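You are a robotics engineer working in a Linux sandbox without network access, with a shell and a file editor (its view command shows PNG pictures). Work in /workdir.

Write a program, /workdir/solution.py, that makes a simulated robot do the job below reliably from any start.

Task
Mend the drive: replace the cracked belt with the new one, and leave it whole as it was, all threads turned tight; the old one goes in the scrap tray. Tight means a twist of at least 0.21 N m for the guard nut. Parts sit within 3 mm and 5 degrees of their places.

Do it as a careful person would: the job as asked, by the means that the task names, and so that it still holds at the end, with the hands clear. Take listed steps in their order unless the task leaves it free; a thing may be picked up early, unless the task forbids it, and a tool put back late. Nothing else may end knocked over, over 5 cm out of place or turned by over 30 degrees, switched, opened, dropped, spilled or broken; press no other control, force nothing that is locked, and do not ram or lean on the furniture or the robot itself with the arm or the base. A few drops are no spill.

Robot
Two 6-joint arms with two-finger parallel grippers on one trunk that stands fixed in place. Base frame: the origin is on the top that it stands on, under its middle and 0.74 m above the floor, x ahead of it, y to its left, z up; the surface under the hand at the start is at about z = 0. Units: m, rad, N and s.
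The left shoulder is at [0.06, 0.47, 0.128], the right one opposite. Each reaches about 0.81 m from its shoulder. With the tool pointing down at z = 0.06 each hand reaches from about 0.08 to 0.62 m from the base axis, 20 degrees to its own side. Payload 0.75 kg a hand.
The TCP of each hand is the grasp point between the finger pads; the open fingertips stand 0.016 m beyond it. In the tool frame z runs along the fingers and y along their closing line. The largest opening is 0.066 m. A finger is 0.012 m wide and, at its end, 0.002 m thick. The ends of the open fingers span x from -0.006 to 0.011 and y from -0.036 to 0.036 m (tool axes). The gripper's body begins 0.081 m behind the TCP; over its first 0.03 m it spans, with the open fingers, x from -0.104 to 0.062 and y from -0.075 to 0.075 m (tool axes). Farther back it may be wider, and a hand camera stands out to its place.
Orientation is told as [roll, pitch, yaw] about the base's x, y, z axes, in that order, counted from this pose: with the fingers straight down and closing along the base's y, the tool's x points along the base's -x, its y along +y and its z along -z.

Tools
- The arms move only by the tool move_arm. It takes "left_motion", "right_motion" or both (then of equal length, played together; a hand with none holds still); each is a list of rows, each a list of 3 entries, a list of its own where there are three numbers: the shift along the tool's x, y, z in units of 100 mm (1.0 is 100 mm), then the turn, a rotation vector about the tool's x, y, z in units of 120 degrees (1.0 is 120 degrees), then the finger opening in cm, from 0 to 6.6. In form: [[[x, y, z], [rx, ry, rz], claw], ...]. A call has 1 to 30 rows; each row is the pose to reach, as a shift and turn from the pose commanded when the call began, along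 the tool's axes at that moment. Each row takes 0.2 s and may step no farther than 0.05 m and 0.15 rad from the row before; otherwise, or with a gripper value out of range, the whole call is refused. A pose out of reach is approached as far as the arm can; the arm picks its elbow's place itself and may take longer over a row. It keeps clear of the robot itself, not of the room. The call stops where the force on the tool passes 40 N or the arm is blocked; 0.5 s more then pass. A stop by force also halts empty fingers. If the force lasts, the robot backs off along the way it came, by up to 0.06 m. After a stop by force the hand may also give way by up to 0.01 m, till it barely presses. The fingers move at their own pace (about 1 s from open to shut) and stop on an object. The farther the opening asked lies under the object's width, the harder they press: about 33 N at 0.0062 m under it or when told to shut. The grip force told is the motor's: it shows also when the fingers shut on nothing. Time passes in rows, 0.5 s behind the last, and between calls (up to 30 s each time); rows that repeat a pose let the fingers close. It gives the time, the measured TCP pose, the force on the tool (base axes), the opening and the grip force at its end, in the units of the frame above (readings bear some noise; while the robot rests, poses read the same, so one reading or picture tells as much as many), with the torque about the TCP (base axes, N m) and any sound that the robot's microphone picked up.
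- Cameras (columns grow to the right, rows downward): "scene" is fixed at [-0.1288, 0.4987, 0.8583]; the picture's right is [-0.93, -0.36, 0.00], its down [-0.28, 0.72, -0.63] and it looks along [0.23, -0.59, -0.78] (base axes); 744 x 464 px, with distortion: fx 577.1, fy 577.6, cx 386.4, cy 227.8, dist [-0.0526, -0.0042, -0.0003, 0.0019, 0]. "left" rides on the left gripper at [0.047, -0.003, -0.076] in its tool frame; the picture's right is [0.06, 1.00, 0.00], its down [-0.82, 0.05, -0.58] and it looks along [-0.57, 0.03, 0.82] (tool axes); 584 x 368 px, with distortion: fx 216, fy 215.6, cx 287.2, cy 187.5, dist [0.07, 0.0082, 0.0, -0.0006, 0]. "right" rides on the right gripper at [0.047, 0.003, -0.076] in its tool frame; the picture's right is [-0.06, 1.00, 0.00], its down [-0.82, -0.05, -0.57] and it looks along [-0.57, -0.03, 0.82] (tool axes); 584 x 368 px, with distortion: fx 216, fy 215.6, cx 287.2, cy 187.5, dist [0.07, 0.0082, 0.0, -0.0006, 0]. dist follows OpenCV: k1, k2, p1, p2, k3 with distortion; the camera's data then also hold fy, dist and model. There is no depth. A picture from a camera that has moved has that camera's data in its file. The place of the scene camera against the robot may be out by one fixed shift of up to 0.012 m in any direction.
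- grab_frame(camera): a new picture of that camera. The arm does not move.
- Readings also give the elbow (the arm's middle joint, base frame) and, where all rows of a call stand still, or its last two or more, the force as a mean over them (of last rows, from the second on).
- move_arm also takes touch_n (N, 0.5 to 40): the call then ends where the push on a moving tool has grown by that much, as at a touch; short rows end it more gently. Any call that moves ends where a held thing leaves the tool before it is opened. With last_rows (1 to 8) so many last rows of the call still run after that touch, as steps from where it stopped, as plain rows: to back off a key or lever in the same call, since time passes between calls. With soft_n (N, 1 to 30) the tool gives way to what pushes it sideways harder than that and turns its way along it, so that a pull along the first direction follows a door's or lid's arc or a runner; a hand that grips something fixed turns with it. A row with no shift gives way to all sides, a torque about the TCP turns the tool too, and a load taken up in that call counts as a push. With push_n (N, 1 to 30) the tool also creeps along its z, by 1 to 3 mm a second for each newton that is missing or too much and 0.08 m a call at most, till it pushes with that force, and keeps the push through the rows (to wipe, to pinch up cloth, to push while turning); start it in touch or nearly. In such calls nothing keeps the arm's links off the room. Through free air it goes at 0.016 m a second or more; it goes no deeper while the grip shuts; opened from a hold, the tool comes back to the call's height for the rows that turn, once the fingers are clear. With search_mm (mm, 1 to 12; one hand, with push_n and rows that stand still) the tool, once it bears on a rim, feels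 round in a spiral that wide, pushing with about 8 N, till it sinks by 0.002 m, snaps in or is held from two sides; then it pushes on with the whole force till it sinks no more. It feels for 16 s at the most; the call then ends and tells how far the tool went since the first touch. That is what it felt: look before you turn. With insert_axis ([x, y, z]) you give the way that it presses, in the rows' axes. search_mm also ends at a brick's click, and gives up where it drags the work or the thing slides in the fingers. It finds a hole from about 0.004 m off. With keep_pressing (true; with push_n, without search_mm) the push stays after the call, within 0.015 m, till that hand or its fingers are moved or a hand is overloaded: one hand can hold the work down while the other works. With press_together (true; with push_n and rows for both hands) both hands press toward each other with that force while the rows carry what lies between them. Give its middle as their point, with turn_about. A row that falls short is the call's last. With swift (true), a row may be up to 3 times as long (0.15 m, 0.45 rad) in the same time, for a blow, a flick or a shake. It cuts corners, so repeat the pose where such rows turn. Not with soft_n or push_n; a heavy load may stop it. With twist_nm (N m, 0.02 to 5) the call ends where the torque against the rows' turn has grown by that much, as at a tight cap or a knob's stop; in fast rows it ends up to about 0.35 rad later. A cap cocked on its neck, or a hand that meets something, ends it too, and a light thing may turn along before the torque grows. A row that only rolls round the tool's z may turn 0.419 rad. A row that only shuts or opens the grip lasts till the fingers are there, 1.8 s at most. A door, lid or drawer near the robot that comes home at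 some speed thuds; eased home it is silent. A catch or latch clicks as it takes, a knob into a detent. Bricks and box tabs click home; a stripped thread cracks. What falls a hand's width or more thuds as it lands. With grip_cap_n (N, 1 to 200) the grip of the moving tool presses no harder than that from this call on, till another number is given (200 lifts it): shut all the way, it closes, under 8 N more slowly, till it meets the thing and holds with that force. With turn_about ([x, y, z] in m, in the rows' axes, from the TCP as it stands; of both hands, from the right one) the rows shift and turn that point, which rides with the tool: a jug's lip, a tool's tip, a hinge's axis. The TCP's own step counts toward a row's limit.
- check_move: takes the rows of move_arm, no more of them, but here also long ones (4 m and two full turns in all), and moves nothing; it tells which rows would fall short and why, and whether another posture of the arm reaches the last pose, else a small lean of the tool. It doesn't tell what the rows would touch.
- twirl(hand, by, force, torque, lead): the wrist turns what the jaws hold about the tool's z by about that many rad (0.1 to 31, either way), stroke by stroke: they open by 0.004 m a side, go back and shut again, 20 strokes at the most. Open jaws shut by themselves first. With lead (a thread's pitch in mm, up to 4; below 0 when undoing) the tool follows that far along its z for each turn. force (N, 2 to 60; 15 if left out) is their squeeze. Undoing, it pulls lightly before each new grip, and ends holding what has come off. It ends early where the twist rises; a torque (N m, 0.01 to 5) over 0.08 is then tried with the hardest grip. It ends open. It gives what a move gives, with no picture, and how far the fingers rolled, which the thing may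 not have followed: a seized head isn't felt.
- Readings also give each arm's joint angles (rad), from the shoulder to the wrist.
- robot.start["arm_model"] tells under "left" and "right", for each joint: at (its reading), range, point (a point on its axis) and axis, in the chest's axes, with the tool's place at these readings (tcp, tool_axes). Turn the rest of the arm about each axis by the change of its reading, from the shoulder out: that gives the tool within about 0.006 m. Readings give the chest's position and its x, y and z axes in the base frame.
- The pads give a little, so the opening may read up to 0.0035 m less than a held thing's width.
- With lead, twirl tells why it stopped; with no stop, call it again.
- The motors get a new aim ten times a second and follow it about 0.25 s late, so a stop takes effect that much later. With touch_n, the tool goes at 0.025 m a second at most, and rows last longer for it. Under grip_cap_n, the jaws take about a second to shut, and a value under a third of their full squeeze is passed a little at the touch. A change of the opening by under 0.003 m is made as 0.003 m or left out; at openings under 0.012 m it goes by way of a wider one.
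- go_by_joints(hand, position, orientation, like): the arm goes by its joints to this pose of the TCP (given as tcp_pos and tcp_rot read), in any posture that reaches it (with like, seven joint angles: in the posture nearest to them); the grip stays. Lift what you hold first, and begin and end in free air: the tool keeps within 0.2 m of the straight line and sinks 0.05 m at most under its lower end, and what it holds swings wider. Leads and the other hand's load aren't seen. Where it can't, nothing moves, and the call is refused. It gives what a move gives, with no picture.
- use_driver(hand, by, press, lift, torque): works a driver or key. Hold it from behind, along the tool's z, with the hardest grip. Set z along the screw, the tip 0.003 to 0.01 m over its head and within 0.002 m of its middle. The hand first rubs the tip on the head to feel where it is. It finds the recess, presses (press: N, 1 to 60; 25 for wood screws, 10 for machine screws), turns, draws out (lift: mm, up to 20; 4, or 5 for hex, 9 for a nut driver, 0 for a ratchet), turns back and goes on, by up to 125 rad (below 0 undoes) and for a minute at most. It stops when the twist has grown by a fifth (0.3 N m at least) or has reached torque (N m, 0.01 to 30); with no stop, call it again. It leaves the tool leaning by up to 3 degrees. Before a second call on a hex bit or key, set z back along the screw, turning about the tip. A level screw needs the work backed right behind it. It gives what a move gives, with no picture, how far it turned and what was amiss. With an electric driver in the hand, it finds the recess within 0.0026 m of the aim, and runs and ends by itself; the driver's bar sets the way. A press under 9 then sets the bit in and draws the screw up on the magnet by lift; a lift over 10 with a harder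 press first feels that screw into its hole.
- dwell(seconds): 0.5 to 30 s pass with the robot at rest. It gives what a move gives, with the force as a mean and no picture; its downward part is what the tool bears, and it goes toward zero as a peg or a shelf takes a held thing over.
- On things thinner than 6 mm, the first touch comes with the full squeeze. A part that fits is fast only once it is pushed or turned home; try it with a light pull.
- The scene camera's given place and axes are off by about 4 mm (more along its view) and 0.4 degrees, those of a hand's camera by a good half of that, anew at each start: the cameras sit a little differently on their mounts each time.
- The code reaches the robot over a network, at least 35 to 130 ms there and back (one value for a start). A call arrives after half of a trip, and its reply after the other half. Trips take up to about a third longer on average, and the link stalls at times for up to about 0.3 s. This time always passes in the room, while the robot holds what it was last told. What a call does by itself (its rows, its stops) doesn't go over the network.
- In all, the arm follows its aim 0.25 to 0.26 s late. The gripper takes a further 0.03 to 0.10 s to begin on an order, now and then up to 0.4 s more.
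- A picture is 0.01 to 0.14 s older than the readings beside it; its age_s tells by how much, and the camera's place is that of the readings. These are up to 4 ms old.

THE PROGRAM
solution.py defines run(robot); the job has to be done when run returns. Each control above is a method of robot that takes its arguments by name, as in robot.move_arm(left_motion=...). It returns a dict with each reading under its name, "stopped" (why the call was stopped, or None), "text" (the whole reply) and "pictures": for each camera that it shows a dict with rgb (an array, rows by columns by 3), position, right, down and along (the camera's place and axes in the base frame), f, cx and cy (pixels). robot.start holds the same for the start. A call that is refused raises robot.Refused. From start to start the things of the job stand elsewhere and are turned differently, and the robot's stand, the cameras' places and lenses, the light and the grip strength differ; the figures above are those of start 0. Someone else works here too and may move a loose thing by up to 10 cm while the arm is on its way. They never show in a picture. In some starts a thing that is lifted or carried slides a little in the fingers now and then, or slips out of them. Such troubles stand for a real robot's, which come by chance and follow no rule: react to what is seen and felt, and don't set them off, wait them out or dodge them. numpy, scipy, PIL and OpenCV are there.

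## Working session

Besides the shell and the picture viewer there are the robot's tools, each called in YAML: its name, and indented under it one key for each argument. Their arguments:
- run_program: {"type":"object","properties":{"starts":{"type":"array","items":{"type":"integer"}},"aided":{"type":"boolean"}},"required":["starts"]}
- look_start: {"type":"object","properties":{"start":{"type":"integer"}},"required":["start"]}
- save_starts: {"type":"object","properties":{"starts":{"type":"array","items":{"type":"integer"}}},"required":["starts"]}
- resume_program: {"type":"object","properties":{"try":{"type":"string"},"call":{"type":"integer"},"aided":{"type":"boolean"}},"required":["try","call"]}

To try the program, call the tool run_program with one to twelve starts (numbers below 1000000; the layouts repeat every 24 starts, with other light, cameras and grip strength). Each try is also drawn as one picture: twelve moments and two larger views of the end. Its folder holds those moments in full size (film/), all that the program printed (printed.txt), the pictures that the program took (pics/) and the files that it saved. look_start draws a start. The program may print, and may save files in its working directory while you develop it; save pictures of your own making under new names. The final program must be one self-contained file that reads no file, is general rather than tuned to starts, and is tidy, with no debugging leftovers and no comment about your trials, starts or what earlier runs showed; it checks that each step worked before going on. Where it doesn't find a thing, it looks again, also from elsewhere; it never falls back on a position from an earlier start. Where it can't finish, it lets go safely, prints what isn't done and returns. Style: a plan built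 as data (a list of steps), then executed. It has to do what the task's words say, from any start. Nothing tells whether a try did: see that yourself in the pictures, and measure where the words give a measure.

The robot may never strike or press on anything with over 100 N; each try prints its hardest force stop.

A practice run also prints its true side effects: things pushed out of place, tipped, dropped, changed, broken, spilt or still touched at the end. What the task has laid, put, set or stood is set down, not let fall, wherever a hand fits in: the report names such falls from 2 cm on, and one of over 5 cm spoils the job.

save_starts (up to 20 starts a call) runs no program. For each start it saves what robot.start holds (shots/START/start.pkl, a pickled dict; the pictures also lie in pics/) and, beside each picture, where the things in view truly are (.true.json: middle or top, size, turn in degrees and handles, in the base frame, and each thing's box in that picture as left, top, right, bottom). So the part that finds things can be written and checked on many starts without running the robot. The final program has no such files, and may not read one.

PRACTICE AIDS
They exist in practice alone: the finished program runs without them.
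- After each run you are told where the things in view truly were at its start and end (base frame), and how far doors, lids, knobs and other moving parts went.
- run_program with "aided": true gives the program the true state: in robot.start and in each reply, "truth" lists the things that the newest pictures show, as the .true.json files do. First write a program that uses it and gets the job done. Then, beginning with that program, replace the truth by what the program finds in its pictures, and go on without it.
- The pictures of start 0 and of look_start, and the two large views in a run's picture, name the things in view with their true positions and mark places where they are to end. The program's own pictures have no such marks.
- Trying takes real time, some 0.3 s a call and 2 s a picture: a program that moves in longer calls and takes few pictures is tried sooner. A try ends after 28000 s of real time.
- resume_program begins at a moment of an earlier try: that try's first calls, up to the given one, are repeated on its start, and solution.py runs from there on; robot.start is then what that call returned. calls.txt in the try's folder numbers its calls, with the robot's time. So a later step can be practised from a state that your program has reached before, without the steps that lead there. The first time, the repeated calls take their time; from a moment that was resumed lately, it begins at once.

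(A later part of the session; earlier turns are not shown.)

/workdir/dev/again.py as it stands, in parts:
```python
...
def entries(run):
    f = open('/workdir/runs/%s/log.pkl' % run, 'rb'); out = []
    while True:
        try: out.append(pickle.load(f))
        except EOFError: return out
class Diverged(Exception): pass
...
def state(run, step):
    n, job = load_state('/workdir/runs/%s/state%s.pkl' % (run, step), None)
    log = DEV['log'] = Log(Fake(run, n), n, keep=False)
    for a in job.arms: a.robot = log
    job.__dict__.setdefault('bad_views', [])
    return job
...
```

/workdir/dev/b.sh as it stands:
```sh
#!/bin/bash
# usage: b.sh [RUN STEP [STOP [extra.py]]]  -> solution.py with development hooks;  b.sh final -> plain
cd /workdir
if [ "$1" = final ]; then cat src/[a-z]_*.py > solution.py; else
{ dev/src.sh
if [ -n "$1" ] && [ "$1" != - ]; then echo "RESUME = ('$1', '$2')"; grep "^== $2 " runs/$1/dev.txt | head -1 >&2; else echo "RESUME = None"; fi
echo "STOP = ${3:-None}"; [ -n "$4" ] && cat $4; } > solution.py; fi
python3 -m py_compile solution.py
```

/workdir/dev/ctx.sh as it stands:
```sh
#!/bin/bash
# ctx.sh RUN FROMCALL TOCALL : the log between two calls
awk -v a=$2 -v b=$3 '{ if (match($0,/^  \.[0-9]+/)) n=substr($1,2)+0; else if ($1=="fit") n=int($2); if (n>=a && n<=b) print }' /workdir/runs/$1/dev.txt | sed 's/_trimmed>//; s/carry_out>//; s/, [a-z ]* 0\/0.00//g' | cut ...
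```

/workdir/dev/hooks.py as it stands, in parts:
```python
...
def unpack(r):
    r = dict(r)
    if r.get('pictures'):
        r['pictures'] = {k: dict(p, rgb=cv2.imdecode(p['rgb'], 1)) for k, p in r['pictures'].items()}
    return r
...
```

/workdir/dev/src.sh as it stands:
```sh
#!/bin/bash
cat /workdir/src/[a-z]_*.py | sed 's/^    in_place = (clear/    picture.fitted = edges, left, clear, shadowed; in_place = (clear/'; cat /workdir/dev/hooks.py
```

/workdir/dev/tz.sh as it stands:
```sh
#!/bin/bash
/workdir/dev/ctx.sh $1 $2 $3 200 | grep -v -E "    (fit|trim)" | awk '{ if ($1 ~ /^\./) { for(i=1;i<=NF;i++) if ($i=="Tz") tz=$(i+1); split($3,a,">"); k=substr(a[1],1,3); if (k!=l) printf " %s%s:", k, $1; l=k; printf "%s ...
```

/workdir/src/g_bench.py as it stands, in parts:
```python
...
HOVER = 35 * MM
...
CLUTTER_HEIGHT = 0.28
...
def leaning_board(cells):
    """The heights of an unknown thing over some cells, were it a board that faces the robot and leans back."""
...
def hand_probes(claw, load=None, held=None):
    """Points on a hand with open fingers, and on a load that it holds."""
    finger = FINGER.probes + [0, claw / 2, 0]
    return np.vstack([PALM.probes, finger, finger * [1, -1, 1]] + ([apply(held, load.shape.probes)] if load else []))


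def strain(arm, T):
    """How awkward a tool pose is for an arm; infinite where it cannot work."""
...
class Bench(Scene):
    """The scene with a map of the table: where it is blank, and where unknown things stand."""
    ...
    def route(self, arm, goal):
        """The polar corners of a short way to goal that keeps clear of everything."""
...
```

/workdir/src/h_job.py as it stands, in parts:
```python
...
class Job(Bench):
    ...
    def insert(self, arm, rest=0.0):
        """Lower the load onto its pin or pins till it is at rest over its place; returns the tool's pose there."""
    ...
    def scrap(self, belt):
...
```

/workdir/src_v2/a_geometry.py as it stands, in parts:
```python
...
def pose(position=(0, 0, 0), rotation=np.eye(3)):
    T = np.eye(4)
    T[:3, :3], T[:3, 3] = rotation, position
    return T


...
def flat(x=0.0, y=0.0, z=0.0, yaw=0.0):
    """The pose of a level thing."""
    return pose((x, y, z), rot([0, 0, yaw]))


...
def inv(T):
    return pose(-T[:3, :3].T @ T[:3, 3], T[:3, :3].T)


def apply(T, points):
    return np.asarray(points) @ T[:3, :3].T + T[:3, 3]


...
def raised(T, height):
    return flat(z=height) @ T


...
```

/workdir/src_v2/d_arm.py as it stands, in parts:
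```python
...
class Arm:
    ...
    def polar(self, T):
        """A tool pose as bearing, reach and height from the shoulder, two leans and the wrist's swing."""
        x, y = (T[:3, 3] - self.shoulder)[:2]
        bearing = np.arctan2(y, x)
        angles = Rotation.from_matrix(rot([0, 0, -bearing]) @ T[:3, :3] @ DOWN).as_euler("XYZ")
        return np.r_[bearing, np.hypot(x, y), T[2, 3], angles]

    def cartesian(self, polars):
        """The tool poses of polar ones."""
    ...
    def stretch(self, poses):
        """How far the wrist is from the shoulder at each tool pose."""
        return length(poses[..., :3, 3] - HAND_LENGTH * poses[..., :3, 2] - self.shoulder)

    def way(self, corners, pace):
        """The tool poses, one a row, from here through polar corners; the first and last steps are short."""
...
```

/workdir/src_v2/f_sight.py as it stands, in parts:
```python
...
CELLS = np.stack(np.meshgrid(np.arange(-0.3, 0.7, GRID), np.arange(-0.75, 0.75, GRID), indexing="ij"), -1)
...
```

View /workdir/pics/m.png

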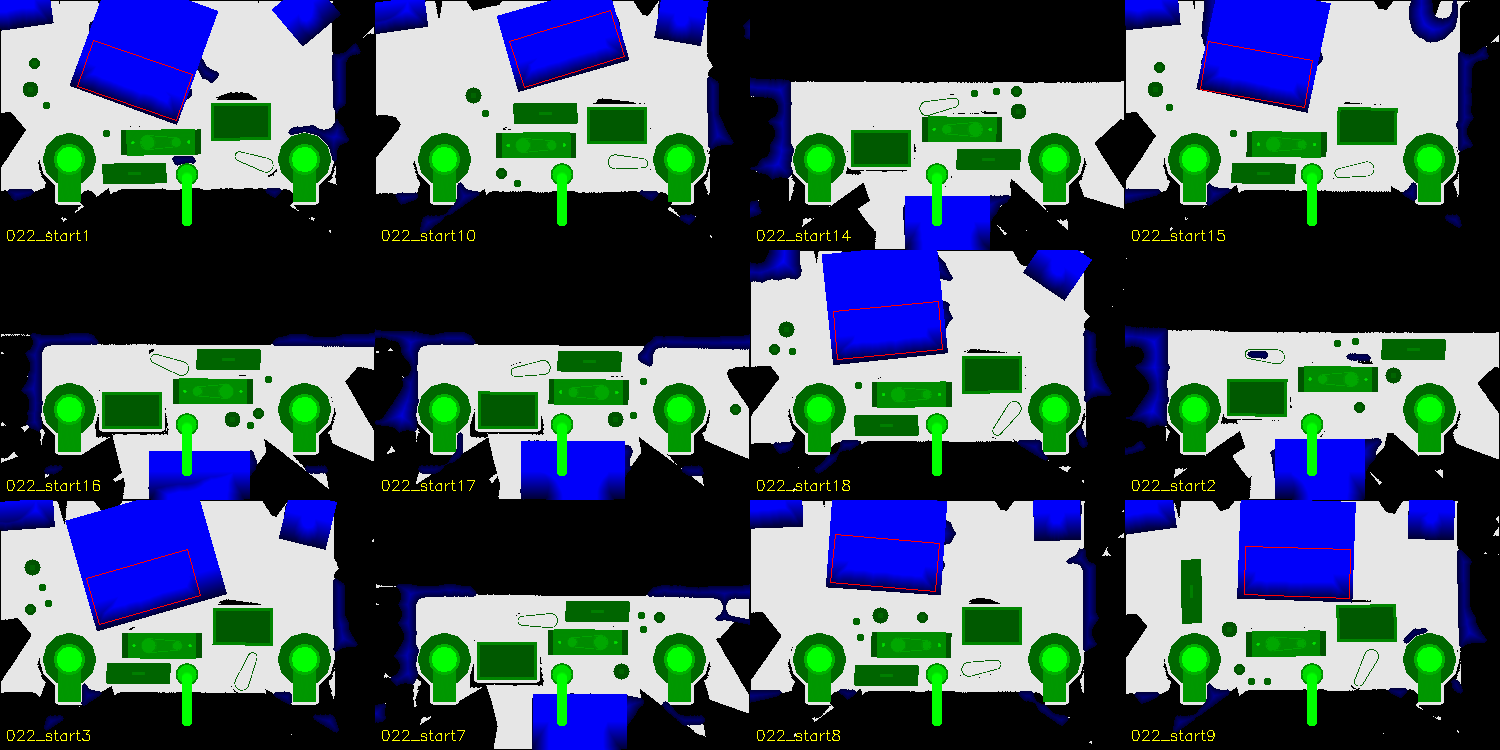

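```bash
cd /workdir && cat > /tmp/rt.py <<'E'
import sys; sys.path.insert(0,'/workdir/dev')
from again import *
for run in sys.argv[1:]:
    job=state(run,'05t'); arm=job.near; part=arm.load
    patches,count=ndimage.label(job.clutter>0)
    job.clutter=np.minimum(np.max([job.clutter]+[leaning_board(CELLS[patches==k]) for k in np.unique(patches[job.clutter>=CLUTTER_HEIGHT])],0),CLUTTER_HEIGHT); job.blank&=job.clutter==0
    t=[t for t in unpack(entries(run)[0][2])['truth'] if t['name']=='leaflet'][0]
    L=flat(*t['centre'][:2],0,np.radians(t['yaw']+90))
    u,v=np.meshgrid(np.linspace(0,1,30),np.linspace(-.21,.21,43)); 
    board=apply(L,np.c_[-.0965+.13*u.ravel(),v.ravel(),.265*u.ravel()]); board=np.r_[board,apply(L,np.c_[.0965-.063*u.ravel(),v.ravel(),.265*u.ravel()])]
    from scipy.spatial import cKDTree; tree=cKDTree(board)
    for xy in ((0.43,0.62),(0.33,0.58),(0.29,0.56)):
        goal=arm.cartesian([np.r_[arm.polar(flat(*xy))[:2],0.058,0,0,0]])[0]
        c=job.route(arm,goal); poses=arm.way(c,0.01)
        probes=hand_probes(arm.claw,part,inv(arm.pose())@part.pose())
        d=[tree.query(apply(T,probes))[0].min() for T in poses]
        print(run,xy,'clear %.3f at'%min(d),poses[np.argmin(d)][:3,3].round(2),'start %.3f'%d[0],c[:,1].round(2),c[:,2].round(2))
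E
python3 /tmp/rt.py 022_start3 022_start1 022_start15 022_start18; dev/b.sh - 0
```

```text
022_start3 (0.43, 0.62) clear 0.029 at [0.29 0.39 0.32] start 0.146 [0.32 0.21 0.4  0.4 ] [0.32 0.32 0.32 0.06]
022_start3 (0.33, 0.58) clear 0.043 at [0.28 0.43 0.32] start 0.146 [0.32 0.18 0.29 0.29] [0.32 0.32 0.32 0.06]
022_start3 (0.29, 0.56) clear 0.055 at [0.26 0.43 0.32] start 0.146 [0.32 0.18 0.25 0.25] [0.32 0.32 0.32 0.06]
022_start1 (0.43, 0.62) clear 0.085 at [0.37 0.46 0.29] start 0.131 [0.32 0.21 0.4  0.4 ] [0.29 0.29 0.29 0.06]
022_start1 (0.33, 0.58) clear 0.088 at [0.3  0.46 0.23] start 0.131 [0.32 0.18 0.29 0.29] [0.23 0.23 0.23 0.06]
022_start1 (0.29, 0.56) clear 0.089 at [0.24 0.31 0.23] start 0.131 [0.32 0.21 0.25 0.25] [0.23 0.23 0.23 0.06]
022_start15 (0.43, 0.62) clear 0.077 at [0.38 0.48 0.31] start 0.173 [0.32 0.21 0.4  0.4 ] [0.31 0.31 0.31 0.06]
022_start15 (0.33, 0.58) clear 0.086 at [0.33 0.58 0.06] start 0.169 [0.31 0.24 0.29 0.29] [0.25 0.25 0.25 0.06]
022_start15 (0.29, 0.56) clear 0.078 at [0.29 0.46 0.22] start 0.168 [0.3  0.21 0.25 0.25] [0.22 0.22 0.22 0.06]
022_start18 (0.43, 0.62) clear 0.033 at [0.36 0.45 0.31] start 0.169 [0.32 0.21 0.4  0.4 ] [0.31 0.31 0.31 0.06]
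022_start18 (0.33, 0.58) clear 0.070 at [0.3  0.46 0.28] start 0.169 [0.32 0.18 0.29 0.29] [0.28 0.28 0.28 0.06]
022_start18 (0.29, 0.56) clear 0.077 at [0.27 0.45 0.25] start 0.169 [0.32 0.18 0.25 0.25] [0.25 0.25 0.25 0.06]
```

run_program:
  starts: [27,19,20,21,22,23,24,28,29,30,35,36]
  aided: true

```text
start 27: the program ran to its end; ended at 1012 s after 520 calls; force stops 0; side effects: none; picture: runs/023_start27/film.png
truly, at the start (base frame, m): large toothed pulley middle [0.12, 0.152, 0.063], turned -90.0 degrees; small toothed pulley middle [0.12, 0.04, 0.063], turned -90.0 degrees; new belt middle [0.018, -0.237, 0.008], turned -22.0 degrees; belt guard middle [0.12, 0.1, 0.11], turned -90.0 degrees; large pulley flange middle [0.12, 0.152, 0.082], turned -90.0 degrees; guard nut middle [0.12, 0.212, 0.117], turned -90.0 degrees; small pulley flange middle [0.12, 0.04, 0.082], turned -90.0 degrees; guard nut middle [0.12, -0.012, 0.117], turned -90.0 degrees; cracked belt middle [0.12, 0.101, 0.064], turned -90.0 degrees; leaflet middle [0.351, 0.177, 0.133], turned -74.0 degrees; scrap tray middle [0.195, -0.22, 0.023], turned -90.0 degrees
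truly, at the end (base frame, m): large toothed pulley middle [0.12, 0.152, 0.063], turned -90.0 degrees; small toothed pulley middle [0.12, 0.04, 0.063], turned -99.0 degrees; new belt middle [0.12, 0.102, 0.064], turned -90.0 degrees; belt guard middle [0.12, 0.1, 0.11], turned -91.0 degrees; large pulley flange middle [0.12, 0.152, 0.082], turned -92.0 degrees; guard nut middle [0.12, 0.212, 0.117], turned 53.0 degrees; small pulley flange middle [0.12, 0.04, 0.082], turned -89.0 degrees; guard nut middle [0.12, -0.012, 0.117], turned 15.0 degrees; cracked belt middle [0.182, -0.22, 0.016], turned -90.0 degrees; leaflet middle [0.351, 0.177, 0.133], turned -74.0 degrees; scrap tray middle [0.195, -0.22, 0.023], turned -90.0 degrees; roll of belting middle [0.62, -0.48, 0.02], turned 90.0 degrees
screw the first nut tight: the first nut is not tight
The belt is replaced and the drive is whole again.

start 19: the program ran to its end; ended at 945 s after 520 calls; force stops 0; side effects: none; picture: runs/023_start19/film.png
truly, at the start (base frame, m): large toothed pulley middle [0.12, 0.152, 0.063], turned -90.0 degrees; new belt middle [0.019, -0.198, 0.008], turned -65.0 degrees; belt guard middle [0.12, 0.1, 0.11], turned -90.0 degrees; guard nut middle [0.12, 0.212, 0.117], turned -90.0 degrees; guard nut middle [0.12, -0.012, 0.117], turned -90.0 degrees; cracked belt middle [0.12, 0.101, 0.064], turned -90.0 degrees; scrap tray top [0.195, -0.22, 0.008], turned 90.0 degrees; leaflet middle [0.411, 0.184, 0.133], turned -98.0 degrees; scrap tray middle [0.195, -0.22, 0.023], turned -90.0 degrees
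truly, at the end (base frame, m): new belt middle [0.119, 0.102, 0.064], turned -90.0 degrees; belt guard middle [0.12, 0.1, 0.11], turned -90.0 degrees; guard nut middle [0.12, 0.212, 0.117], turned 22.0 degrees; guard nut middle [0.12, -0.012, 0.117], turned 65.0 degrees; cracked belt middle [0.179, -0.221, 0.016], turned -90.0 degrees; scrap tray top [0.193, -0.22, 0.008], turned 90.0 degrees; leaflet middle [0.411, 0.184, 0.133], turned -98.0 degrees; scrap tray middle [0.193, -0.22, 0.023], turned -90.0 degrees; roll of belting middle [0.62, -0.48, 0.02], turned 90.0 degrees
screw the first nut tight: the first nut is not tight
The belt is replaced and the drive is whole again.

start 20: the program ran to its end; ended at 461 s after 207 calls; force stops 0; side effects: none; picture: runs/023_start20/film.png
truly, at the start (base frame, m): large toothed pulley middle [0.18, -0.152, 0.063], turned 90.0 degrees; small toothed pulley middle [0.18, -0.04, 0.063], turned 90.0 degrees; new belt middle [0.27, 0.13, 0.008], turned -52.0 degrees; belt guard middle [0.18, -0.1, 0.11], turned 90.0 degrees; large pulley flange middle [0.18, -0.152, 0.082], turned 90.0 degrees; guard nut middle [0.18, -0.212, 0.117], turned 90.0 degrees; small pulley flange middle [0.18, -0.04, 0.082], turned 90.0 degrees; guard nut middle [0.18, 0.012, 0.117], turned 90.0 degrees; cracked belt middle [0.18, -0.101, 0.064], turned 90.0 degrees; scrap tray middle [0.105, 0.22, 0.023], turned 90.0 degrees
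truly, at the end (base frame, m): large toothed pulley middle [0.18, -0.152, 0.063], turned 90.0 degrees; small toothed pulley middle [0.18, -0.04, 0.063], turned 90.0 degrees; new belt middle [0.27, 0.13, 0.008], turned -52.0 degrees; belt guard middle [0.058, -0.204, 0.02], turned 90.0 degrees; large pulley flange middle [0.248, -0.325, 0.009], turned 52.0 degrees; guard nut middle [0.328, -0.243, 0.009], turned -164.0 degrees; small pulley flange middle [0.32, -0.173, 0.009], turned 48.0 degrees; guard nut middle [0.328, -0.108, 0.009], turned -160.0 degrees; cracked belt middle [0.18, -0.101, 0.064], turned 90.0 degrees; scrap tray middle [0.105, 0.22, 0.023], turned 90.0 degrees
put the cracked belt in the scrap tray: the left arm has no way there
put the cracked belt in the scrap tray: the left arm has no way there
put the cracked belt in the scrap tray: the left arm has no way there
put the cracked belt in the scrap tray: the left arm has no way there
put the cracked belt in the scrap tray: the left arm has no way there
Not done: put the cracked belt in the scrap tray; fit the new belt; press on the large flange; press on the small flange; put on the guard; screw the first nut tight; screw the second nut tight; take the hands away

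start 21: the program ran to its end; ended at 995 s after 536 calls; force stops 2, the hardest at 47 N; side effects: none; picture: runs/023_start21/film.png
truly, at the start (base frame, m): large toothed pulley middle [0.18, -0.152, 0.063], turned 90.0 degrees; small toothed pulley middle [0.18, -0.04, 0.063], turned 90.0 degrees; new belt middle [0.287, 0.05, 0.008], turned 58.0 degrees; belt guard middle [0.18, -0.1, 0.11], turned 90.0 degrees; large pulley flange middle [0.18, -0.152, 0.082], turned 90.0 degrees; guard nut middle [0.18, -0.212, 0.117], turned 90.0 degrees; small pulley flange middle [0.18, -0.04, 0.082], turned 90.0 degrees; guard nut middle [0.18, 0.012, 0.117], turned 90.0 degrees; cracked belt middle [0.18, -0.101, 0.064], turned 90.0 degrees; scrap tray middle [0.105, 0.22, 0.023], turned 90.0 degrees
truly, at the end (base frame, m): large toothed pulley middle [0.18, -0.152, 0.063], turned 168.0 degrees; small toothed pulley middle [0.18, -0.04, 0.063], turned 89.0 degrees; new belt middle [0.18, -0.102, 0.064], turned 90.0 degrees; belt guard middle [0.181, -0.101, 0.11], turned 90.0 degrees; large pulley flange middle [0.18, -0.152, 0.082], turned 89.0 degrees; guard nut middle [0.18, -0.212, 0.117], turned -172.0 degrees; small pulley flange middle [0.18, -0.04, 0.082], turned 150.0 degrees; guard nut middle [0.18, 0.012, 0.117], turned -127.0 degrees; cracked belt middle [0.118, 0.222, 0.016], turned 90.0 degrees; scrap tray top [0.105, 0.22, 0.008], turned -90.0 degrees; scrap tray middle [0.105, 0.22, 0.023], turned 90.0 degrees
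fit the new belt: the new belt does not lie in the fingers as it should
fit the new belt: the right arm was stopped: stopped in row 19 (right hand): the force on the tool passed its limit at 47 N (the readings are from after the stop); the commanded pose is now the measured one
fit the new belt: the right arm was stopped: stopped in row 5 (right hand): the force on the tool passed its limit at 40 N (the readings are from after the stop); the commanded pose is now the measured one
screw the first nut tight: the first nut is not tight
The belt is replaced and the drive is whole again.

start 22: the program ran to its end; ended at 910 s after 503 calls; force stops 0; side effects: none; picture: runs/023_start22/film.png
truly, at the start (base frame, m): large toothed pulley middle [0.12, 0.152, 0.063], turned -90.0 degrees; new belt middle [0.011, -0.321, 0.008], turned 165.0 degrees; belt guard middle [0.12, 0.1, 0.11], turned -90.0 degrees; guard nut middle [0.12, 0.212, 0.117], turned -90.0 degrees; guard nut middle [0.12, -0.012, 0.117], turned -90.0 degrees; cracked belt middle [0.12, 0.101, 0.064], turned -90.0 degrees; scrap tray top [0.195, -0.22, 0.008], turned 90.0 degrees; leaflet middle [0.441, 0.184, 0.133], turned -85.0 degrees; scrap tray middle [0.195, -0.22, 0.023], turned -90.0 degrees
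truly, at the end (base frame, m): large toothed pulley middle [0.12, 0.152, 0.063], turned -90.0 degrees; new belt middle [0.12, 0.102, 0.064], turned -90.0 degrees; belt guard middle [0.12, 0.1, 0.11], turned -90.0 degrees; guard nut middle [0.12, 0.212, 0.117], turned 86.0 degrees; guard nut middle [0.12, -0.012, 0.117], turned 46.0 degrees; cracked belt middle [0.183, -0.221, 0.016], turned -89.0 degrees; scrap tray top [0.195, -0.219, 0.008], turned 90.0 degrees; leaflet middle [0.441, 0.184, 0.133], turned -85.0 degrees; scrap tray middle [0.195, -0.219, 0.023], turned -90.0 degrees; roll of belting middle [0.62, -0.48, 0.02], turned 90.0 degrees
screw the first nut tight: the first nut is not tight
The belt is replaced and the drive is whole again.

start 23: the program ran to its end; ended at 1002 s after 521 calls; force stops 0; side effects: none; picture: runs/023_start23/film.png
truly, at the start (base frame, m): large toothed pulley middle [0.12, 0.152, 0.063], turned -90.0 degrees; small toothed pulley middle [0.12, 0.04, 0.063], turned -90.0 degrees; new belt middle [0.003, -0.135, 0.008], turned 42.0 degrees; belt guard middle [0.12, 0.1, 0.11], turned -90.0 degrees; large pulley flange middle [0.12, 0.152, 0.082], turned -90.0 degrees; guard nut middle [0.12, 0.212, 0.117], turned -90.0 degrees; guard nut middle [0.12, -0.012, 0.117], turned -90.0 degrees; cracked belt middle [0.12, 0.101, 0.064], turned -90.0 degrees; scrap tray top [0.195, -0.22, 0.008], turned 90.0 degrees; leaflet middle [0.412, 0.093, 0.133], turned -92.0 degrees; scrap tray middle [0.195, -0.22, 0.023], turned -90.0 degrees
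truly, at the end (base frame, m): large toothed pulley middle [0.12, 0.152, 0.063], turned -90.0 degrees; small toothed pulley middle [0.12, 0.04, 0.063], turned -78.0 degrees; new belt middle [0.12, 0.102, 0.064], turned -90.0 degrees; belt guard middle [0.12, 0.099, 0.11], turned -90.0 degrees; large pulley flange middle [0.12, 0.152, 0.082], turned -91.0 degrees; guard nut middle [0.12, 0.212, 0.117], turned 28.0 degrees; guard nut middle [0.12, -0.012, 0.117], turned -71.0 degrees; cracked belt middle [0.183, -0.222, 0.016], turned -90.0 degrees; scrap tray top [0.195, -0.22, 0.008], turned 90.0 degrees; scrap tray middle [0.195, -0.22, 0.023], turned -90.0 degrees; roll of belting middle [0.62, -0.48, 0.02], turned 90.0 degrees; leaflet middle [0.412, 0.093, 0.133], turned -92.0 degrees
screw the first nut tight: the first nut is not tight
screw the first nut tight: the first nut is not tight
The belt is replaced and the drive is whole again.

start 24: the program ran to its end; ended at 941 s after 497 calls; force stops 0; side effects: none; picture: runs/023_start24/film.png
truly, at the start (base frame, m): large toothed pulley middle [0.12, 0.152, 0.063], turned -90.0 degrees; small toothed pulley middle [0.12, 0.04, 0.063], turned -90.0 degrees; new belt middle [0.023, -0.132, 0.008], turned 31.0 degrees; belt guard middle [0.12, 0.1, 0.11], turned -90.0 degrees; large pulley flange middle [0.12, 0.152, 0.082], turned -90.0 degrees; guard nut middle [0.12, 0.212, 0.117], turned -90.0 degrees; guard nut middle [0.12, -0.012, 0.117], turned -90.0 degrees; cracked belt middle [0.12, 0.101, 0.064], turned -90.0 degrees; scrap tray top [0.195, -0.22, 0.008], turned 90.0 degrees; leaflet middle [0.397, 0.024, 0.133], turned -89.0 degrees; scrap tray middle [0.195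, -0.22, 0.023], turned -90.0 degrees
truly, at the end (base frame, m): large toothed pulley middle [0.12, 0.152, 0.063], turned -90.0 degrees; small toothed pulley middle [0.12, 0.04, 0.063], turned -102.0 degrees; new belt middle [0.12, 0.102, 0.064], turned -90.0 degrees; belt guard middle [0.119, 0.099, 0.11], turned -90.0 degrees; large pulley flange middle [0.12, 0.152, 0.082], turned -90.0 degrees; guard nut middle [0.12, 0.212, 0.117], turned 65.0 degrees; guard nut middle [0.12, -0.012, 0.117], turned 71.0 degrees; cracked belt middle [0.183, -0.22, 0.016], turned -90.0 degrees; scrap tray top [0.195, -0.221, 0.008], turned 90.0 degrees; scrap tray middle [0.195, -0.221, 0.023], turned -90.0 degrees; roll of belting middle [0.62, -0.48, 0.02], turned 90.0 degrees
The belt is replaced and the drive is whole again.

start 28: the program ran to its end; ended at 971 s after 566 calls; force stops 0; side effects: none; picture: runs/023_start28/film.png
truly, at the start (base frame, m): new belt middle [0.303, 0.017, 0.008], turned 140.0 degrees; belt guard middle [0.18, -0.1, 0.11], turned 90.0 degrees; guard nut middle [0.18, -0.212, 0.117], turned 90.0 degrees; guard nut middle [0.18, 0.012, 0.117], turned 90.0 degrees; cracked belt middle [0.18, -0.101, 0.064], turned 90.0 degrees; scrap tray top [0.214, 0.249, 0.008], turned -1.0 degrees; scrap tray middle [0.214, 0.249, 0.023], turned 179.0 degrees
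truly, at the end (base frame, m): new belt middle [0.18, -0.102, 0.064], turned 90.0 degrees; belt guard middle [0.181, -0.101, 0.11], turned 90.0 degrees; guard nut middle [0.18, -0.212, 0.117], turned -148.0 degrees; guard nut middle [0.18, 0.012, 0.117], turned -118.0 degrees; cracked belt middle [0.216, 0.27, 0.016], turned 179.0 degrees; scrap tray top [0.214, 0.257, 0.008], turned -1.0 degrees; scrap tray middle [0.214, 0.257, 0.023], turned 179.0 degrees
screw the second nut tight: the second nut is not tight
The belt is replaced and the drive is whole again.

start 29: the program ran to its end; ended at 979 s after 510 calls; force stops 0; side effects: none; picture: runs/023_start29/film.png
truly, at the start (base frame, m): large toothed pulley middle [0.12, 0.152, 0.063], turned -90.0 degrees; small toothed pulley middle [0.12, 0.04, 0.063], turned -90.0 degrees; new belt middle [0.035, -0.181, 0.008], turned -100.0 degrees; belt guard middle [0.12, 0.1, 0.11], turned -90.0 degrees; guard nut middle [0.12, 0.212, 0.117], turned -90.0 degrees; guard nut middle [0.12, -0.012, 0.117], turned -90.0 degrees; cracked belt middle [0.12, 0.101, 0.064], turned -90.0 degrees; scrap tray top [0.195, -0.22, 0.008], turned 90.0 degrees; leaflet middle [0.419, 0.225, 0.133], turned -92.0 degrees; scrap tray middle [0.195, -0.22, 0.023], turned -90.0 degrees
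truly, at the end (base frame, m): large toothed pulley middle [0.12, 0.152, 0.063], turned -90.0 degrees; small toothed pulley middle [0.12, 0.04, 0.063], turned -95.0 degrees; new belt middle [0.12, 0.102, 0.064], turned -90.0 degrees; belt guard middle [0.121, 0.1, 0.11], turned -90.0 degrees; large pulley flange middle [0.12, 0.152, 0.082], turned -90.0 degrees; guard nut middle [0.12, 0.212, 0.117], turned 65.0 degrees; guard nut middle [0.12, -0.012, 0.117], turned -3.0 degrees; cracked belt middle [0.183, -0.22, 0.016], turned -90.0 degrees; scrap tray top [0.195, -0.22, 0.008], turned 90.0 degrees; leaflet middle [0.419, 0.225, 0.133], turned -92.0 degrees; scrap tray middle [0.195, -0.22, 0.023], turned -90.0 degrees; roll of belting middle [0.62, -0.48, 0.02], turned 90.0 degrees
The belt is replaced and the drive is whole again.

start 30: the program ran to its end; ended at 918 s after 487 calls; force stops 0; side effects: none; picture: runs/023_start30/film.png
truly, at the start (base frame, m): large toothed pulley middle [0.13, -0.152, 0.063], turned 90.0 degrees; small toothed pulley middle [0.13, -0.04, 0.063], turned 90.0 degrees; new belt middle [0.25, 0.092, 0.008], turned 92.0 degrees; belt guard middle [0.13, -0.1, 0.11], turned 90.0 degrees; large pulley flange middle [0.13, -0.152, 0.082], turned 90.0 degrees; guard nut middle [0.13, -0.212, 0.117], turned 90.0 degrees; small pulley flange middle [0.13, -0.04, 0.082], turned 90.0 degrees; guard nut middle [0.13, 0.012, 0.117], turned 90.0 degrees; cracked belt middle [0.13, -0.101, 0.064], turned 90.0 degrees; scrap tray top [0.055, 0.22, 0.008], turned -90.0 degrees; scrap tray middle [0.055, 0.22, 0.023], turned 90.0 degrees
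truly, at the end (base frame, m): large toothed pulley middle [0.13, -0.152, 0.063], turned 90.0 degrees; small toothed pulley middle [0.13, -0.04, 0.063], turned 99.0 degrees; new belt middle [0.131, -0.102, 0.064], turned 90.0 degrees; belt guard middle [0.13, -0.099, 0.11], turned 90.0 degrees; large pulley flange middle [0.13, -0.152, 0.082], turned 165.0 degrees; guard nut middle [0.13, -0.212, 0.117], turned 119.0 degrees; small pulley flange middle [0.13, -0.04, 0.082], turned 106.0 degrees; guard nut middle [0.13, 0.012, 0.117], turned -125.0 degrees; cracked belt middle [0.067, 0.218, 0.016], turned 90.0 degrees; scrap tray top [0.055, 0.22, 0.008], turned -90.0 degrees
The belt is replaced and the drive is whole again.

start 35: the program ran to its end; ended at 906 s after 485 calls; force stops 0; side effects: none; picture: runs/023_start35/film.png
truly, at the start (base frame, m): large toothed pulley middle [0.12, 0.152, 0.063], turned -90.0 degrees; small toothed pulley middle [0.12, 0.04, 0.063], turned -90.0 degrees; new belt middle [0.023, -0.146, 0.008], turned -50.0 degrees; belt guard middle [0.12, 0.1, 0.11], turned -90.0 degrees; large pulley flange middle [0.12, 0.152, 0.082], turned -90.0 degrees; guard nut middle [0.12, 0.212, 0.117], turned -90.0 degrees; small pulley flange middle [0.12, 0.04, 0.082], turned -90.0 degrees; guard nut middle [0.12, -0.012, 0.117], turned -90.0 degrees; cracked belt middle [0.12, 0.101, 0.064], turned -90.0 degrees; leaflet middle [0.47, 0.203, 0.133], turned -77.0 degrees; scrap tray middle [0.195, -0.22, 0.023], turned -90.0 degrees
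truly, at the end (base frame, m): large toothed pulley middle [0.12, 0.152, 0.063], turned -90.0 degrees; small toothed pulley middle [0.12, 0.04, 0.063], turned -93.0 degrees; new belt middle [0.12, 0.102, 0.064], turned -90.0 degrees; belt guard middle [0.121, 0.1, 0.11], turned -90.0 degrees; large pulley flange middle [0.12, 0.152, 0.082], turned -90.0 degrees; guard nut middle [0.12, 0.212, 0.117], turned 65.0 degrees; small pulley flange middle [0.12, 0.04, 0.082], turned -61.0 degrees; guard nut middle [0.12, -0.012, 0.117], turned 58.0 degrees; cracked belt middle [0.183, -0.22, 0.016], turned -90.0 degrees; leaflet middle [0.47, 0.203, 0.133], turned -77.0 degrees; scrap tray middle [0.195, -0.22, 0.023], turned -90.0 degrees; roll of belting middle [0.62, -0.48, 0.02], turned 90.0 degrees
The belt is replaced and the drive is whole again.

start 36: the program ran to its end; ended at 899 s after 478 calls; force stops 0; side effects: none; picture: runs/023_start36/film.png
truly, at the start (base frame, m): new belt middle [0.25, -0.052, 0.008], turned -76.0 degrees; belt guard middle [0.13, -0.15, 0.11], turned 90.0 degrees; guard nut middle [0.13, -0.262, 0.117], turned 90.0 degrees; guard nut middle [0.13, -0.038, 0.117], turned 90.0 degrees
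truly, at the end (base frame, m): new belt middle [0.131, -0.152, 0.064], turned 90.0 degrees; belt guard middle [0.129, -0.15, 0.11], turned 90.0 degrees; guard nut middle [0.13, -0.262, 0.117], turned -145.0 degrees; guard nut middle [0.13, -0.038, 0.117], turned -135.0 degrees; cracked belt middle [0.162, 0.173, 0.016], turned -163.0 degrees; scrap tray top [0.165, 0.164, 0.008], turned 18.0 degrees; scrap tray middle [0.165, 0.164, 0.023], turned -162.0 degrees
The belt is replaced and the drive is whole again.
```

```bash
cd /workdir; for r in 27 19 23 28; do echo "--- $r"; n=$(grep -n "TROUBLE screw" runs/023_start$r/dev.txt | head -1 | cut -d: -f1); c=$(head -$n runs/023_start$r/dev.txt | grep -E "^  \.[0-9]+" | tail -1 | awk '{print substr($1,2)}'); dev/tz.sh 023_start$r $((c-48)) $((c+28)) | cut -c1-260; done
```

```text
--- 27
    look 1.00 arm [-0.4 -0.  -0.  -0.1  0.1  0.1] first nut err[-3.5 -0.4 -0. ] 0.0 tilt 1/2.5 off[   2.6   -0.9   21.     3.9   -0.8 -179.8]
 ins.382:0.03  tri.383:-0.01 0.02 0.02 
    look 1.00 arm [-0.2 -0.  -0.  -0.1  0.   0.1] first nut err[-3.9 -0.9  0.2] 0.0 tilt 3/0.0 off[  0.7  -0.5  18.2   0.    0.  179.7]
 ins.387:0.02 0.01 0.02 -0.04 
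    look 0.95 arm [ 0.1 -0.   0.  -0.1 -0.  -0. ] first nut err[-3.6 -0.4  0.9] 0.0 tilt 0/2.5 off[   0.6    0.2    7.9    3.9    0.1 -179.8]
 scr.392:0.0 0.0 0.03  ope.395:-0.02  scr.396:0.01  rea.397:-0.01 
    look 0.82 arm [ 0.  -0.1 -0.3 -0.4  0.1  0. ] first nut err[-3.6 -1.   0.2] 0.0 tilt 0/0.1 off[-0.3  0.1  7.2 -0.1 -0.1  0. ]
 scr.399:-0.01 -0.02 
    look 0.95 arm [-0.1 -0.   0.3 -0.1  0.2 -0.1] first nut err[-3.7 -0.8  0.7] 0.0 tilt 0/0.3 off[-0.1  0.2  7.7 -0.3  0.1 -0. ]
 spi.402:-0.02 0.02 -0.01 0.01 0.04 0.02 -0.01 0.04 -0.02 0.04 0.03 0.0 -0.1   << row 4 (left hand): the torque grew by the amount asked; the
0.0  tig.416:-0.01  twi.417:0.03 0.01 -0.01 -0.01  tig.421:0.02  twi.422:0.04 0.05 0.03 0.06  tig.426:-0.03  scr.427:-0.02  ope.428:0.01  scr.429:0.0 
    look 0.86 arm [ 1.   0.2 -0.2  0.  -0.4  0.3] first nut err[-2.7 -0.5 -0.6] 0.0 tilt 0/0.6 off[ 0.2 -0.6  1.4  0.6  0.2 -0. ]
!! TROUBLE screw the first nut tight the first nut is not tight
== recover (call 430)
 rec.431:0.02  _re.432:-0.02  rec.433:0.01 0.03 
== 12 screw the first nut tight (call 434, 842 s)
 rea.435:-0.02 
    look 0.85 arm [ 0.1  0.3 -0.1  0.  -0.1  0.2] first nut err[-2.7 -0.5 -0.5] 0.0 tilt 0/0.5 off[ 0.2 -0.7  1.5  0.5  0.3 -0. ]
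 scr.437:0.02 -0.05  tri.439:0.03 
    look 0.97 arm [ 0.4 -0.  -0.1  0.  -0.1  0.3] first nut err[-2.7 -0.4 -0.4] 0.0 tilt 0/0.6 off[ 0.3 -0.8  1.6  0.4  0.5  0. ]
 spi.441:0.01 0.04 -0.02 -0.2   << row 13 (left hand): the torque grew by the amount asked; th
0.0  tig.446:-0.01  twi.447:-0.01 -0.02 -0.01 -0.01  tig.451:0.0  twi.452:0.31 0.37  tig.454:-0.04  scr.455:-0.01  ope.456:-0.01  scr.457:0.0 
--- 19
 tri.382:-0.03 0.0 -0.02 0.04 
    look 0.90 arm [-0.4  0.2 -0.1 -0.1  0.  -0.1] first nut err[ 1.7  4.3 -0.1] 0.0 tilt 2/0.9 off[   0.2    0.7   15.9    1.    -0.8 -165.2]
 ins.387:-0.04 0.0 -0.01 -0.02 0.01 
    look 1.00 arm [-0.2  0.  -0.  -0.1  0.  -0.1] first nut err[ 1.4  3.4 -0.1] 0.0 tilt 0/0.9 off[  -0.     0.9    6.9   -1.    -0.8 -165. ]
 scr.393:-0.01 0.0 0.0  ope.396:-0.01  scr.397:0.01  rea.398:0.01 
    look 0.91 arm [-0.  -0.  -0.   0.   0.2  0.1] first nut err[1.7 3.7 0. ] 0.0 tilt 0/0.4 off[ 0.4  0.7  7.  -0.3  0.3 -0. ]
 scr.400:-0.01 0.01 
    look 0.97 arm [-0.2 -0.  -0.   0.   0.  -0.1] first nut err[1.7 3.9 0.3] 0.0 tilt 0/0.7 off[ 0.5  0.6  7.3 -0.3  0.6 -0. ]
 spi.403:-0.02 0.02 0.0 0.03 -0.01 0.04 -0.01 0.05 -0.02 0.07 0.02 -0.05 -0.04   << row 4 (left hand): the torque grew by the amount asked; the
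-0.03  tig.417:0.0  twi.418:0.0 0.04 -0.01 -0.01  tig.422:0.01  twi.423:0.04 0.04 0.05 0.06  tig.427:-0.05  scr.428:0.04  ope.429:0.03  scr.430:-0.01 
    look 0.96 arm [ 0.8 -0.6  0.1 -0.3 -0.3  0.3] first nut err[ 2.9  3.1 -0.5] 0.0 tilt 0/0.1 off[-0.1 -0.4  1.5  0.1  0.  -0. ]
!! TROUBLE screw the first nut tight the first nut is not tight
== recover (call 431)
 rec.432:0.01  _re.433:-0.01  rec.434:-0.01 -0.04 
== 12 screw the first nut tight (call 435, 780 s)
 rea.436:0.04 
    look 0.85 arm [ 0.3 -0.   0.2 -0.1 -0.2  0.2] first nut err[ 2.9  3.1 -0.5] 0.0 tilt 0/0.2 off[-0.2 -0.5  1.5  0.2  0.2  0. ]
 scr.438:0.0 0.0  tri.440:0.0 
    look 1.00 arm [ 0.3 -0.5  0.1 -0.  -0.   0.2] first nut err[ 2.9  3.1 -0.4] 0.0 tilt 0/0.4 off[-0.2 -0.5  1.6  0.3  0.3 -0. ]
 spi.442:-0.02 0.1 -0.03 -0.18   << row 14 (left hand): the torque grew by the amount asked; th
-0.03  tig.447:-0.02  twi.448:0.03 0.01 -0.04 0.01  tig.452:0.01  twi.453:0.28 0.38  tig.455:-0.02  scr.456:0.0  ope.457:0.0  scr.458:0.01 
--- 23
 tak.351:0.04 
    look 0.91 arm [-0.7 -0.1 -0.7  0.   0.1 -0.2] first nut err[-1.4  5.   0. ] 0.0 tilt 0/0.0
 pic.353:-0.01  tak.354:0.03 
    look 1.00 arm [ 0.1 -0.1  0.1 -0.   0.   0.1] first nut err[-0.6  4.8  0.1] 0.0 tilt 0/0.9
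== 12t taken (call 355)
 ins.356:0.02 
    look 1.00 arm [-0.6  0.   0.5 -0.2  0.2 -0.3] first nut err[ 1.5  4.7 -0.6] 0.0 tilt 0/0.2 off[ -1.5  -0.7  34.4   0.1   0.3 179.6]
-0.04 
    look 1.00 arm [-0.2 -0.  -0.  -0.1  0.  -0.2] first nut err[ 1.3  4.1 -0.7] 0.0 tilt 1/1.7 off[   0.3   -0.5   15.3    2.6   -0.4 -179.9]
0.0 0.02 -0.03 0.03 0.01 -0.01 
    look 0.95 arm [-0.3 -0.   0.1 -0.1  0.  -0.1] first nut err[ 1.5  3.8 -0.8] 0.0 tilt 1/0.8 off[ -0.2   0.4   7.2  -1.3  -0.2 179.9]
 scr.367:0.0 0.05  ope.369:0.03  scr.370:0.01  rea.371:-0.01 
    look 0.90 arm [ 0.   0.3  0.2  0.   0.1 -0.1] first nut err[ 1.6  4.3 -0.2] 0.0 tilt 0/0.3 off[ 0.1  0.2  6.8 -0.3  0.1  0. ]
 scr.373:-0.01 -0.03 
    look 0.95 arm [-0.6 -0.1 -0.1  0.1  0.  -0.1] first nut err[1.7 4.4 0.3] 0.0 tilt 0/0.6 off[ 0.3  0.2  7.3 -0.5  0.4  0. ]
 spi.376:0.02 0.05 -0.01 0.07 0.02 -0.26   << row 14 (left hand): the torque grew by the amount asked; th
0.01 -0.02 -0.17   << row 4 (left hand): the torque grew by the amount asked; the
-0.09  tig.386:0.0  twi.387:0.02 -0.01 0.04 0.06  tig.391:0.07  twi.392:0.06 0.06 0.04 0.07  tig.396:-0.01  scr.397:0.05  ope.398:0.03  scr.399:-0.01 
    look 0.90 arm [ 0.5  0.1  0.  -0.1 -0.1  0.2] first nut err[ 1.8  4.3 -0.7] 0.0 tilt 0/0.3 off[ 0.2  0.1  3.3  0.   0.3 -0. ]
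!! TROUBLE screw the first nut tight the first nut is not tight
== recover (call 400)
 rec.401:-0.02  _re.402:-0.01  rec.403:-0.06 0.01 
== 12 screw the first nut tight (call 404, 777 s)
 rea.405:-0.01 
    look 0.91 arm [ 0.   0.4 -0.2 -0.1 -0.   0.1] first nut err[ 1.9  4.3 -0.7] 0.0 tilt 0/0.4 off[ 0.2  0.   3.3 -0.   0.4 -0. ]
 scr.407:0.0 -0.01  tri.409:-0.04 
    look 0.97 arm [-0.1  0.1 -0.1  0.1 -0.   0.2] first nut err[ 1.9  4.5 -0.4] 0.0 tilt 0/0.5 off[ 0.3  0.   3.6 -0.1  0.5 -0. ]
 spi.411:0.0 0.01 0.02 0.04 0.01  tig.416:0.0  twi.417:0.01 -0.03 -0.02 -0.01  tig.421:0.02  twi.422:0.03 0.02 0.04 0.04  tig.426:-0.01  scr.427:-0.01 
--- 28
 spi.488:-0.04 0.0 -0.03   << row 3 (right hand): the torque grew by the amount asked; th
0.0  tig.492:0.01  twi.493:-0.02 -0.02 0.0 0.02  tig.497:0.02  twi.498:0.05 0.02 0.04 0.03  tig.502:-0.01  spi.503:-0.07 -0.04   << row 4 (right hand): the torque grew by the amount asked; th
-0.01  tig.506:-0.02  twi.507:-0.03 -0.02 0.02 -0.01  tig.511:-0.05  twi.512:0.07 0.06 0.05 0.09 0.07 0.06 0.0  tig.519:-0.03  spi.520:0.0 -0.02   << row 16 (right hand): the torque grew by the amount asked; t
-0.04  tig.523:-0.01  twi.524:0.0 0.04 -0.02 0.02  tig.528:0.03  twi.529:0.08 0.02 0.03 0.0  tig.533:-0.02  scr.534:0.02  ope.535:0.05  scr.536:-0.02 
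    look 0.86 arm [ 0.1  0.   0.4  0.2  0.  -0. ] second nut err[-5.3  2.   0.7] 0.0 tilt 0/0.4 off[ 0.7  0.3  1.7 -0.3  0.3  0. ]
!! TROUBLE screw the second nut tight the second nut is not tight
== recover (call 537)
 rec.538:-0.02 -0.02 0.0  _re.541:0.01 
== 13 screw the second nut tight (call 541, 932 s)
 rea.542:0.01 
    look 0.88 arm [ 0.2  0.   0.6  0.  -0.1  0.1] second nut err[-5.3  2.   0.7] 0.0 tilt 0/0.3 off[ 0.8  0.3  1.7 -0.2  0.2 -0. ]
 scr.544:0.01 0.03  tri.546:0.02 
    look 0.97 arm [ 0.   0.6 -0.2  0.2  0.1 -0.1] second nut err[-5.3  2.   0.5] 0.0 tilt 0/0.2 off[ 0.8  0.3  1.5 -0.1  0.1  0. ]
 spi.548:-0.03 -0.29   << row 21 (right hand): the torque grew by the amount asked; t
0.05  tig.551:0.0  twi.552:0.0 -0.01 0.02 0.01  tig.556:-0.01  twi.557:0.3 0.39  tig.559:0.01  scr.560:0.01  ope.561:0.01  scr.562:-0.02 
    look 0.88 arm [-0.   0.2  0.5  0.1  0.  -0.1] second nut err[-5.2  2.   0.8] 0.0 tilt 0/0.2 off[ 0.7  0.2  0.8 -0.1  0.2 -0. ]
   cpu 3.0
== 14 take the hands away (call 563, 961 s)
 cle.564:-0.05 
```

```bash
cd /workdir && grep -n "== 07" runs/023_start20/dev.txt | head -2; dev/ctx.sh 023_start20 186 193 170 | grep -v "    fit"; cat > /tmp/s20.py <<'E'
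import sys; sys.path.insert(0,'/workdir/dev')
from again import *
job=state('023_start20','07'); arm=job.far
def route(arm,goal):
    print(arm.side,'goal',arm.polar(goal).round(3),arm.stretch(goal),'start',arm.polar(arm.pose()).round(3), 'strain', strain(arm,raised(goal,-HOVER)))
    raise Diverged()
job.route=lambda a,g: route(a,g) if a is job.far else Bench.route(job,a,g)
job.pass_along=lambda *a,**k: None
try: job.scrap(job.old_belt)
except Diverged: pass
E
python3 /tmp/s20.py
```

```text
264:== 07 put the cracked belt in the scrap tray (call 192, 435 s)
272:== 07 put the cracked belt in the scrap tray (call 197, 445 s)
  .186 428s set_down>sink r rows 3 [ 317.3 -168.5   21.8] F [-0.1, -0.2, 7.3] Tz -0.01 gap 23.0 
  .187 430s let_go>relax r rows 2 [ 317.3 -168.5   21.7] F [1.6, 1.2, 5.1] Tz 0.03 gap 23.0 
  .188 431s let_go>relax r rows 2 [ 317.3 -168.6   21.7] F [0.0, -1.1, 3.0] Tz 0.0 gap 23.0 
  .189 432s open_and_rise>set_claw r rows 1 [ 317.2 -168.7   21.6] F [1.4, 0.3, 1.2] Tz -0.02 gap 39.9 
  .190 434s let_go>open_and_rise r rows 7 [ 315.2 -170.9   49.1] F [-0.1, 0.2, -3.7] Tz -0.02 gap 39.9 
  .191 435s let_go>open_and_rise r rows 2 [ 316.  -168.4   56.2] F [-0.5, 0.4, -3.8] Tz 0.02 gap 39.9 
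    look 1.00 arm [ 0.2  0.1  0.6  0.  -0.1 -0.1] small flange err[ 3.  -0.9  0. ] 0.0 tilt 0/0.0
   cpu 7.0
== 07 put the cracked belt in the scrap tray (call 192, 435 s)
  .193 440s reach_for>travel r rows 17 [ 305.9 -470.8  308.8] F [4.8, 0.4, 2.9] Tz -0.01 gap 39.9 
!! TROUBLE put the cracked belt in the scrap tray the left arm has no way there
== recover (call 193)
left goal [-1.387  0.556  0.11   0.     0.001 -0.274] 0.5855723785155219 start [ 0.01   0.251  0.304 -0.018  0.022 -0.006] strain 1.8428697025908907
```

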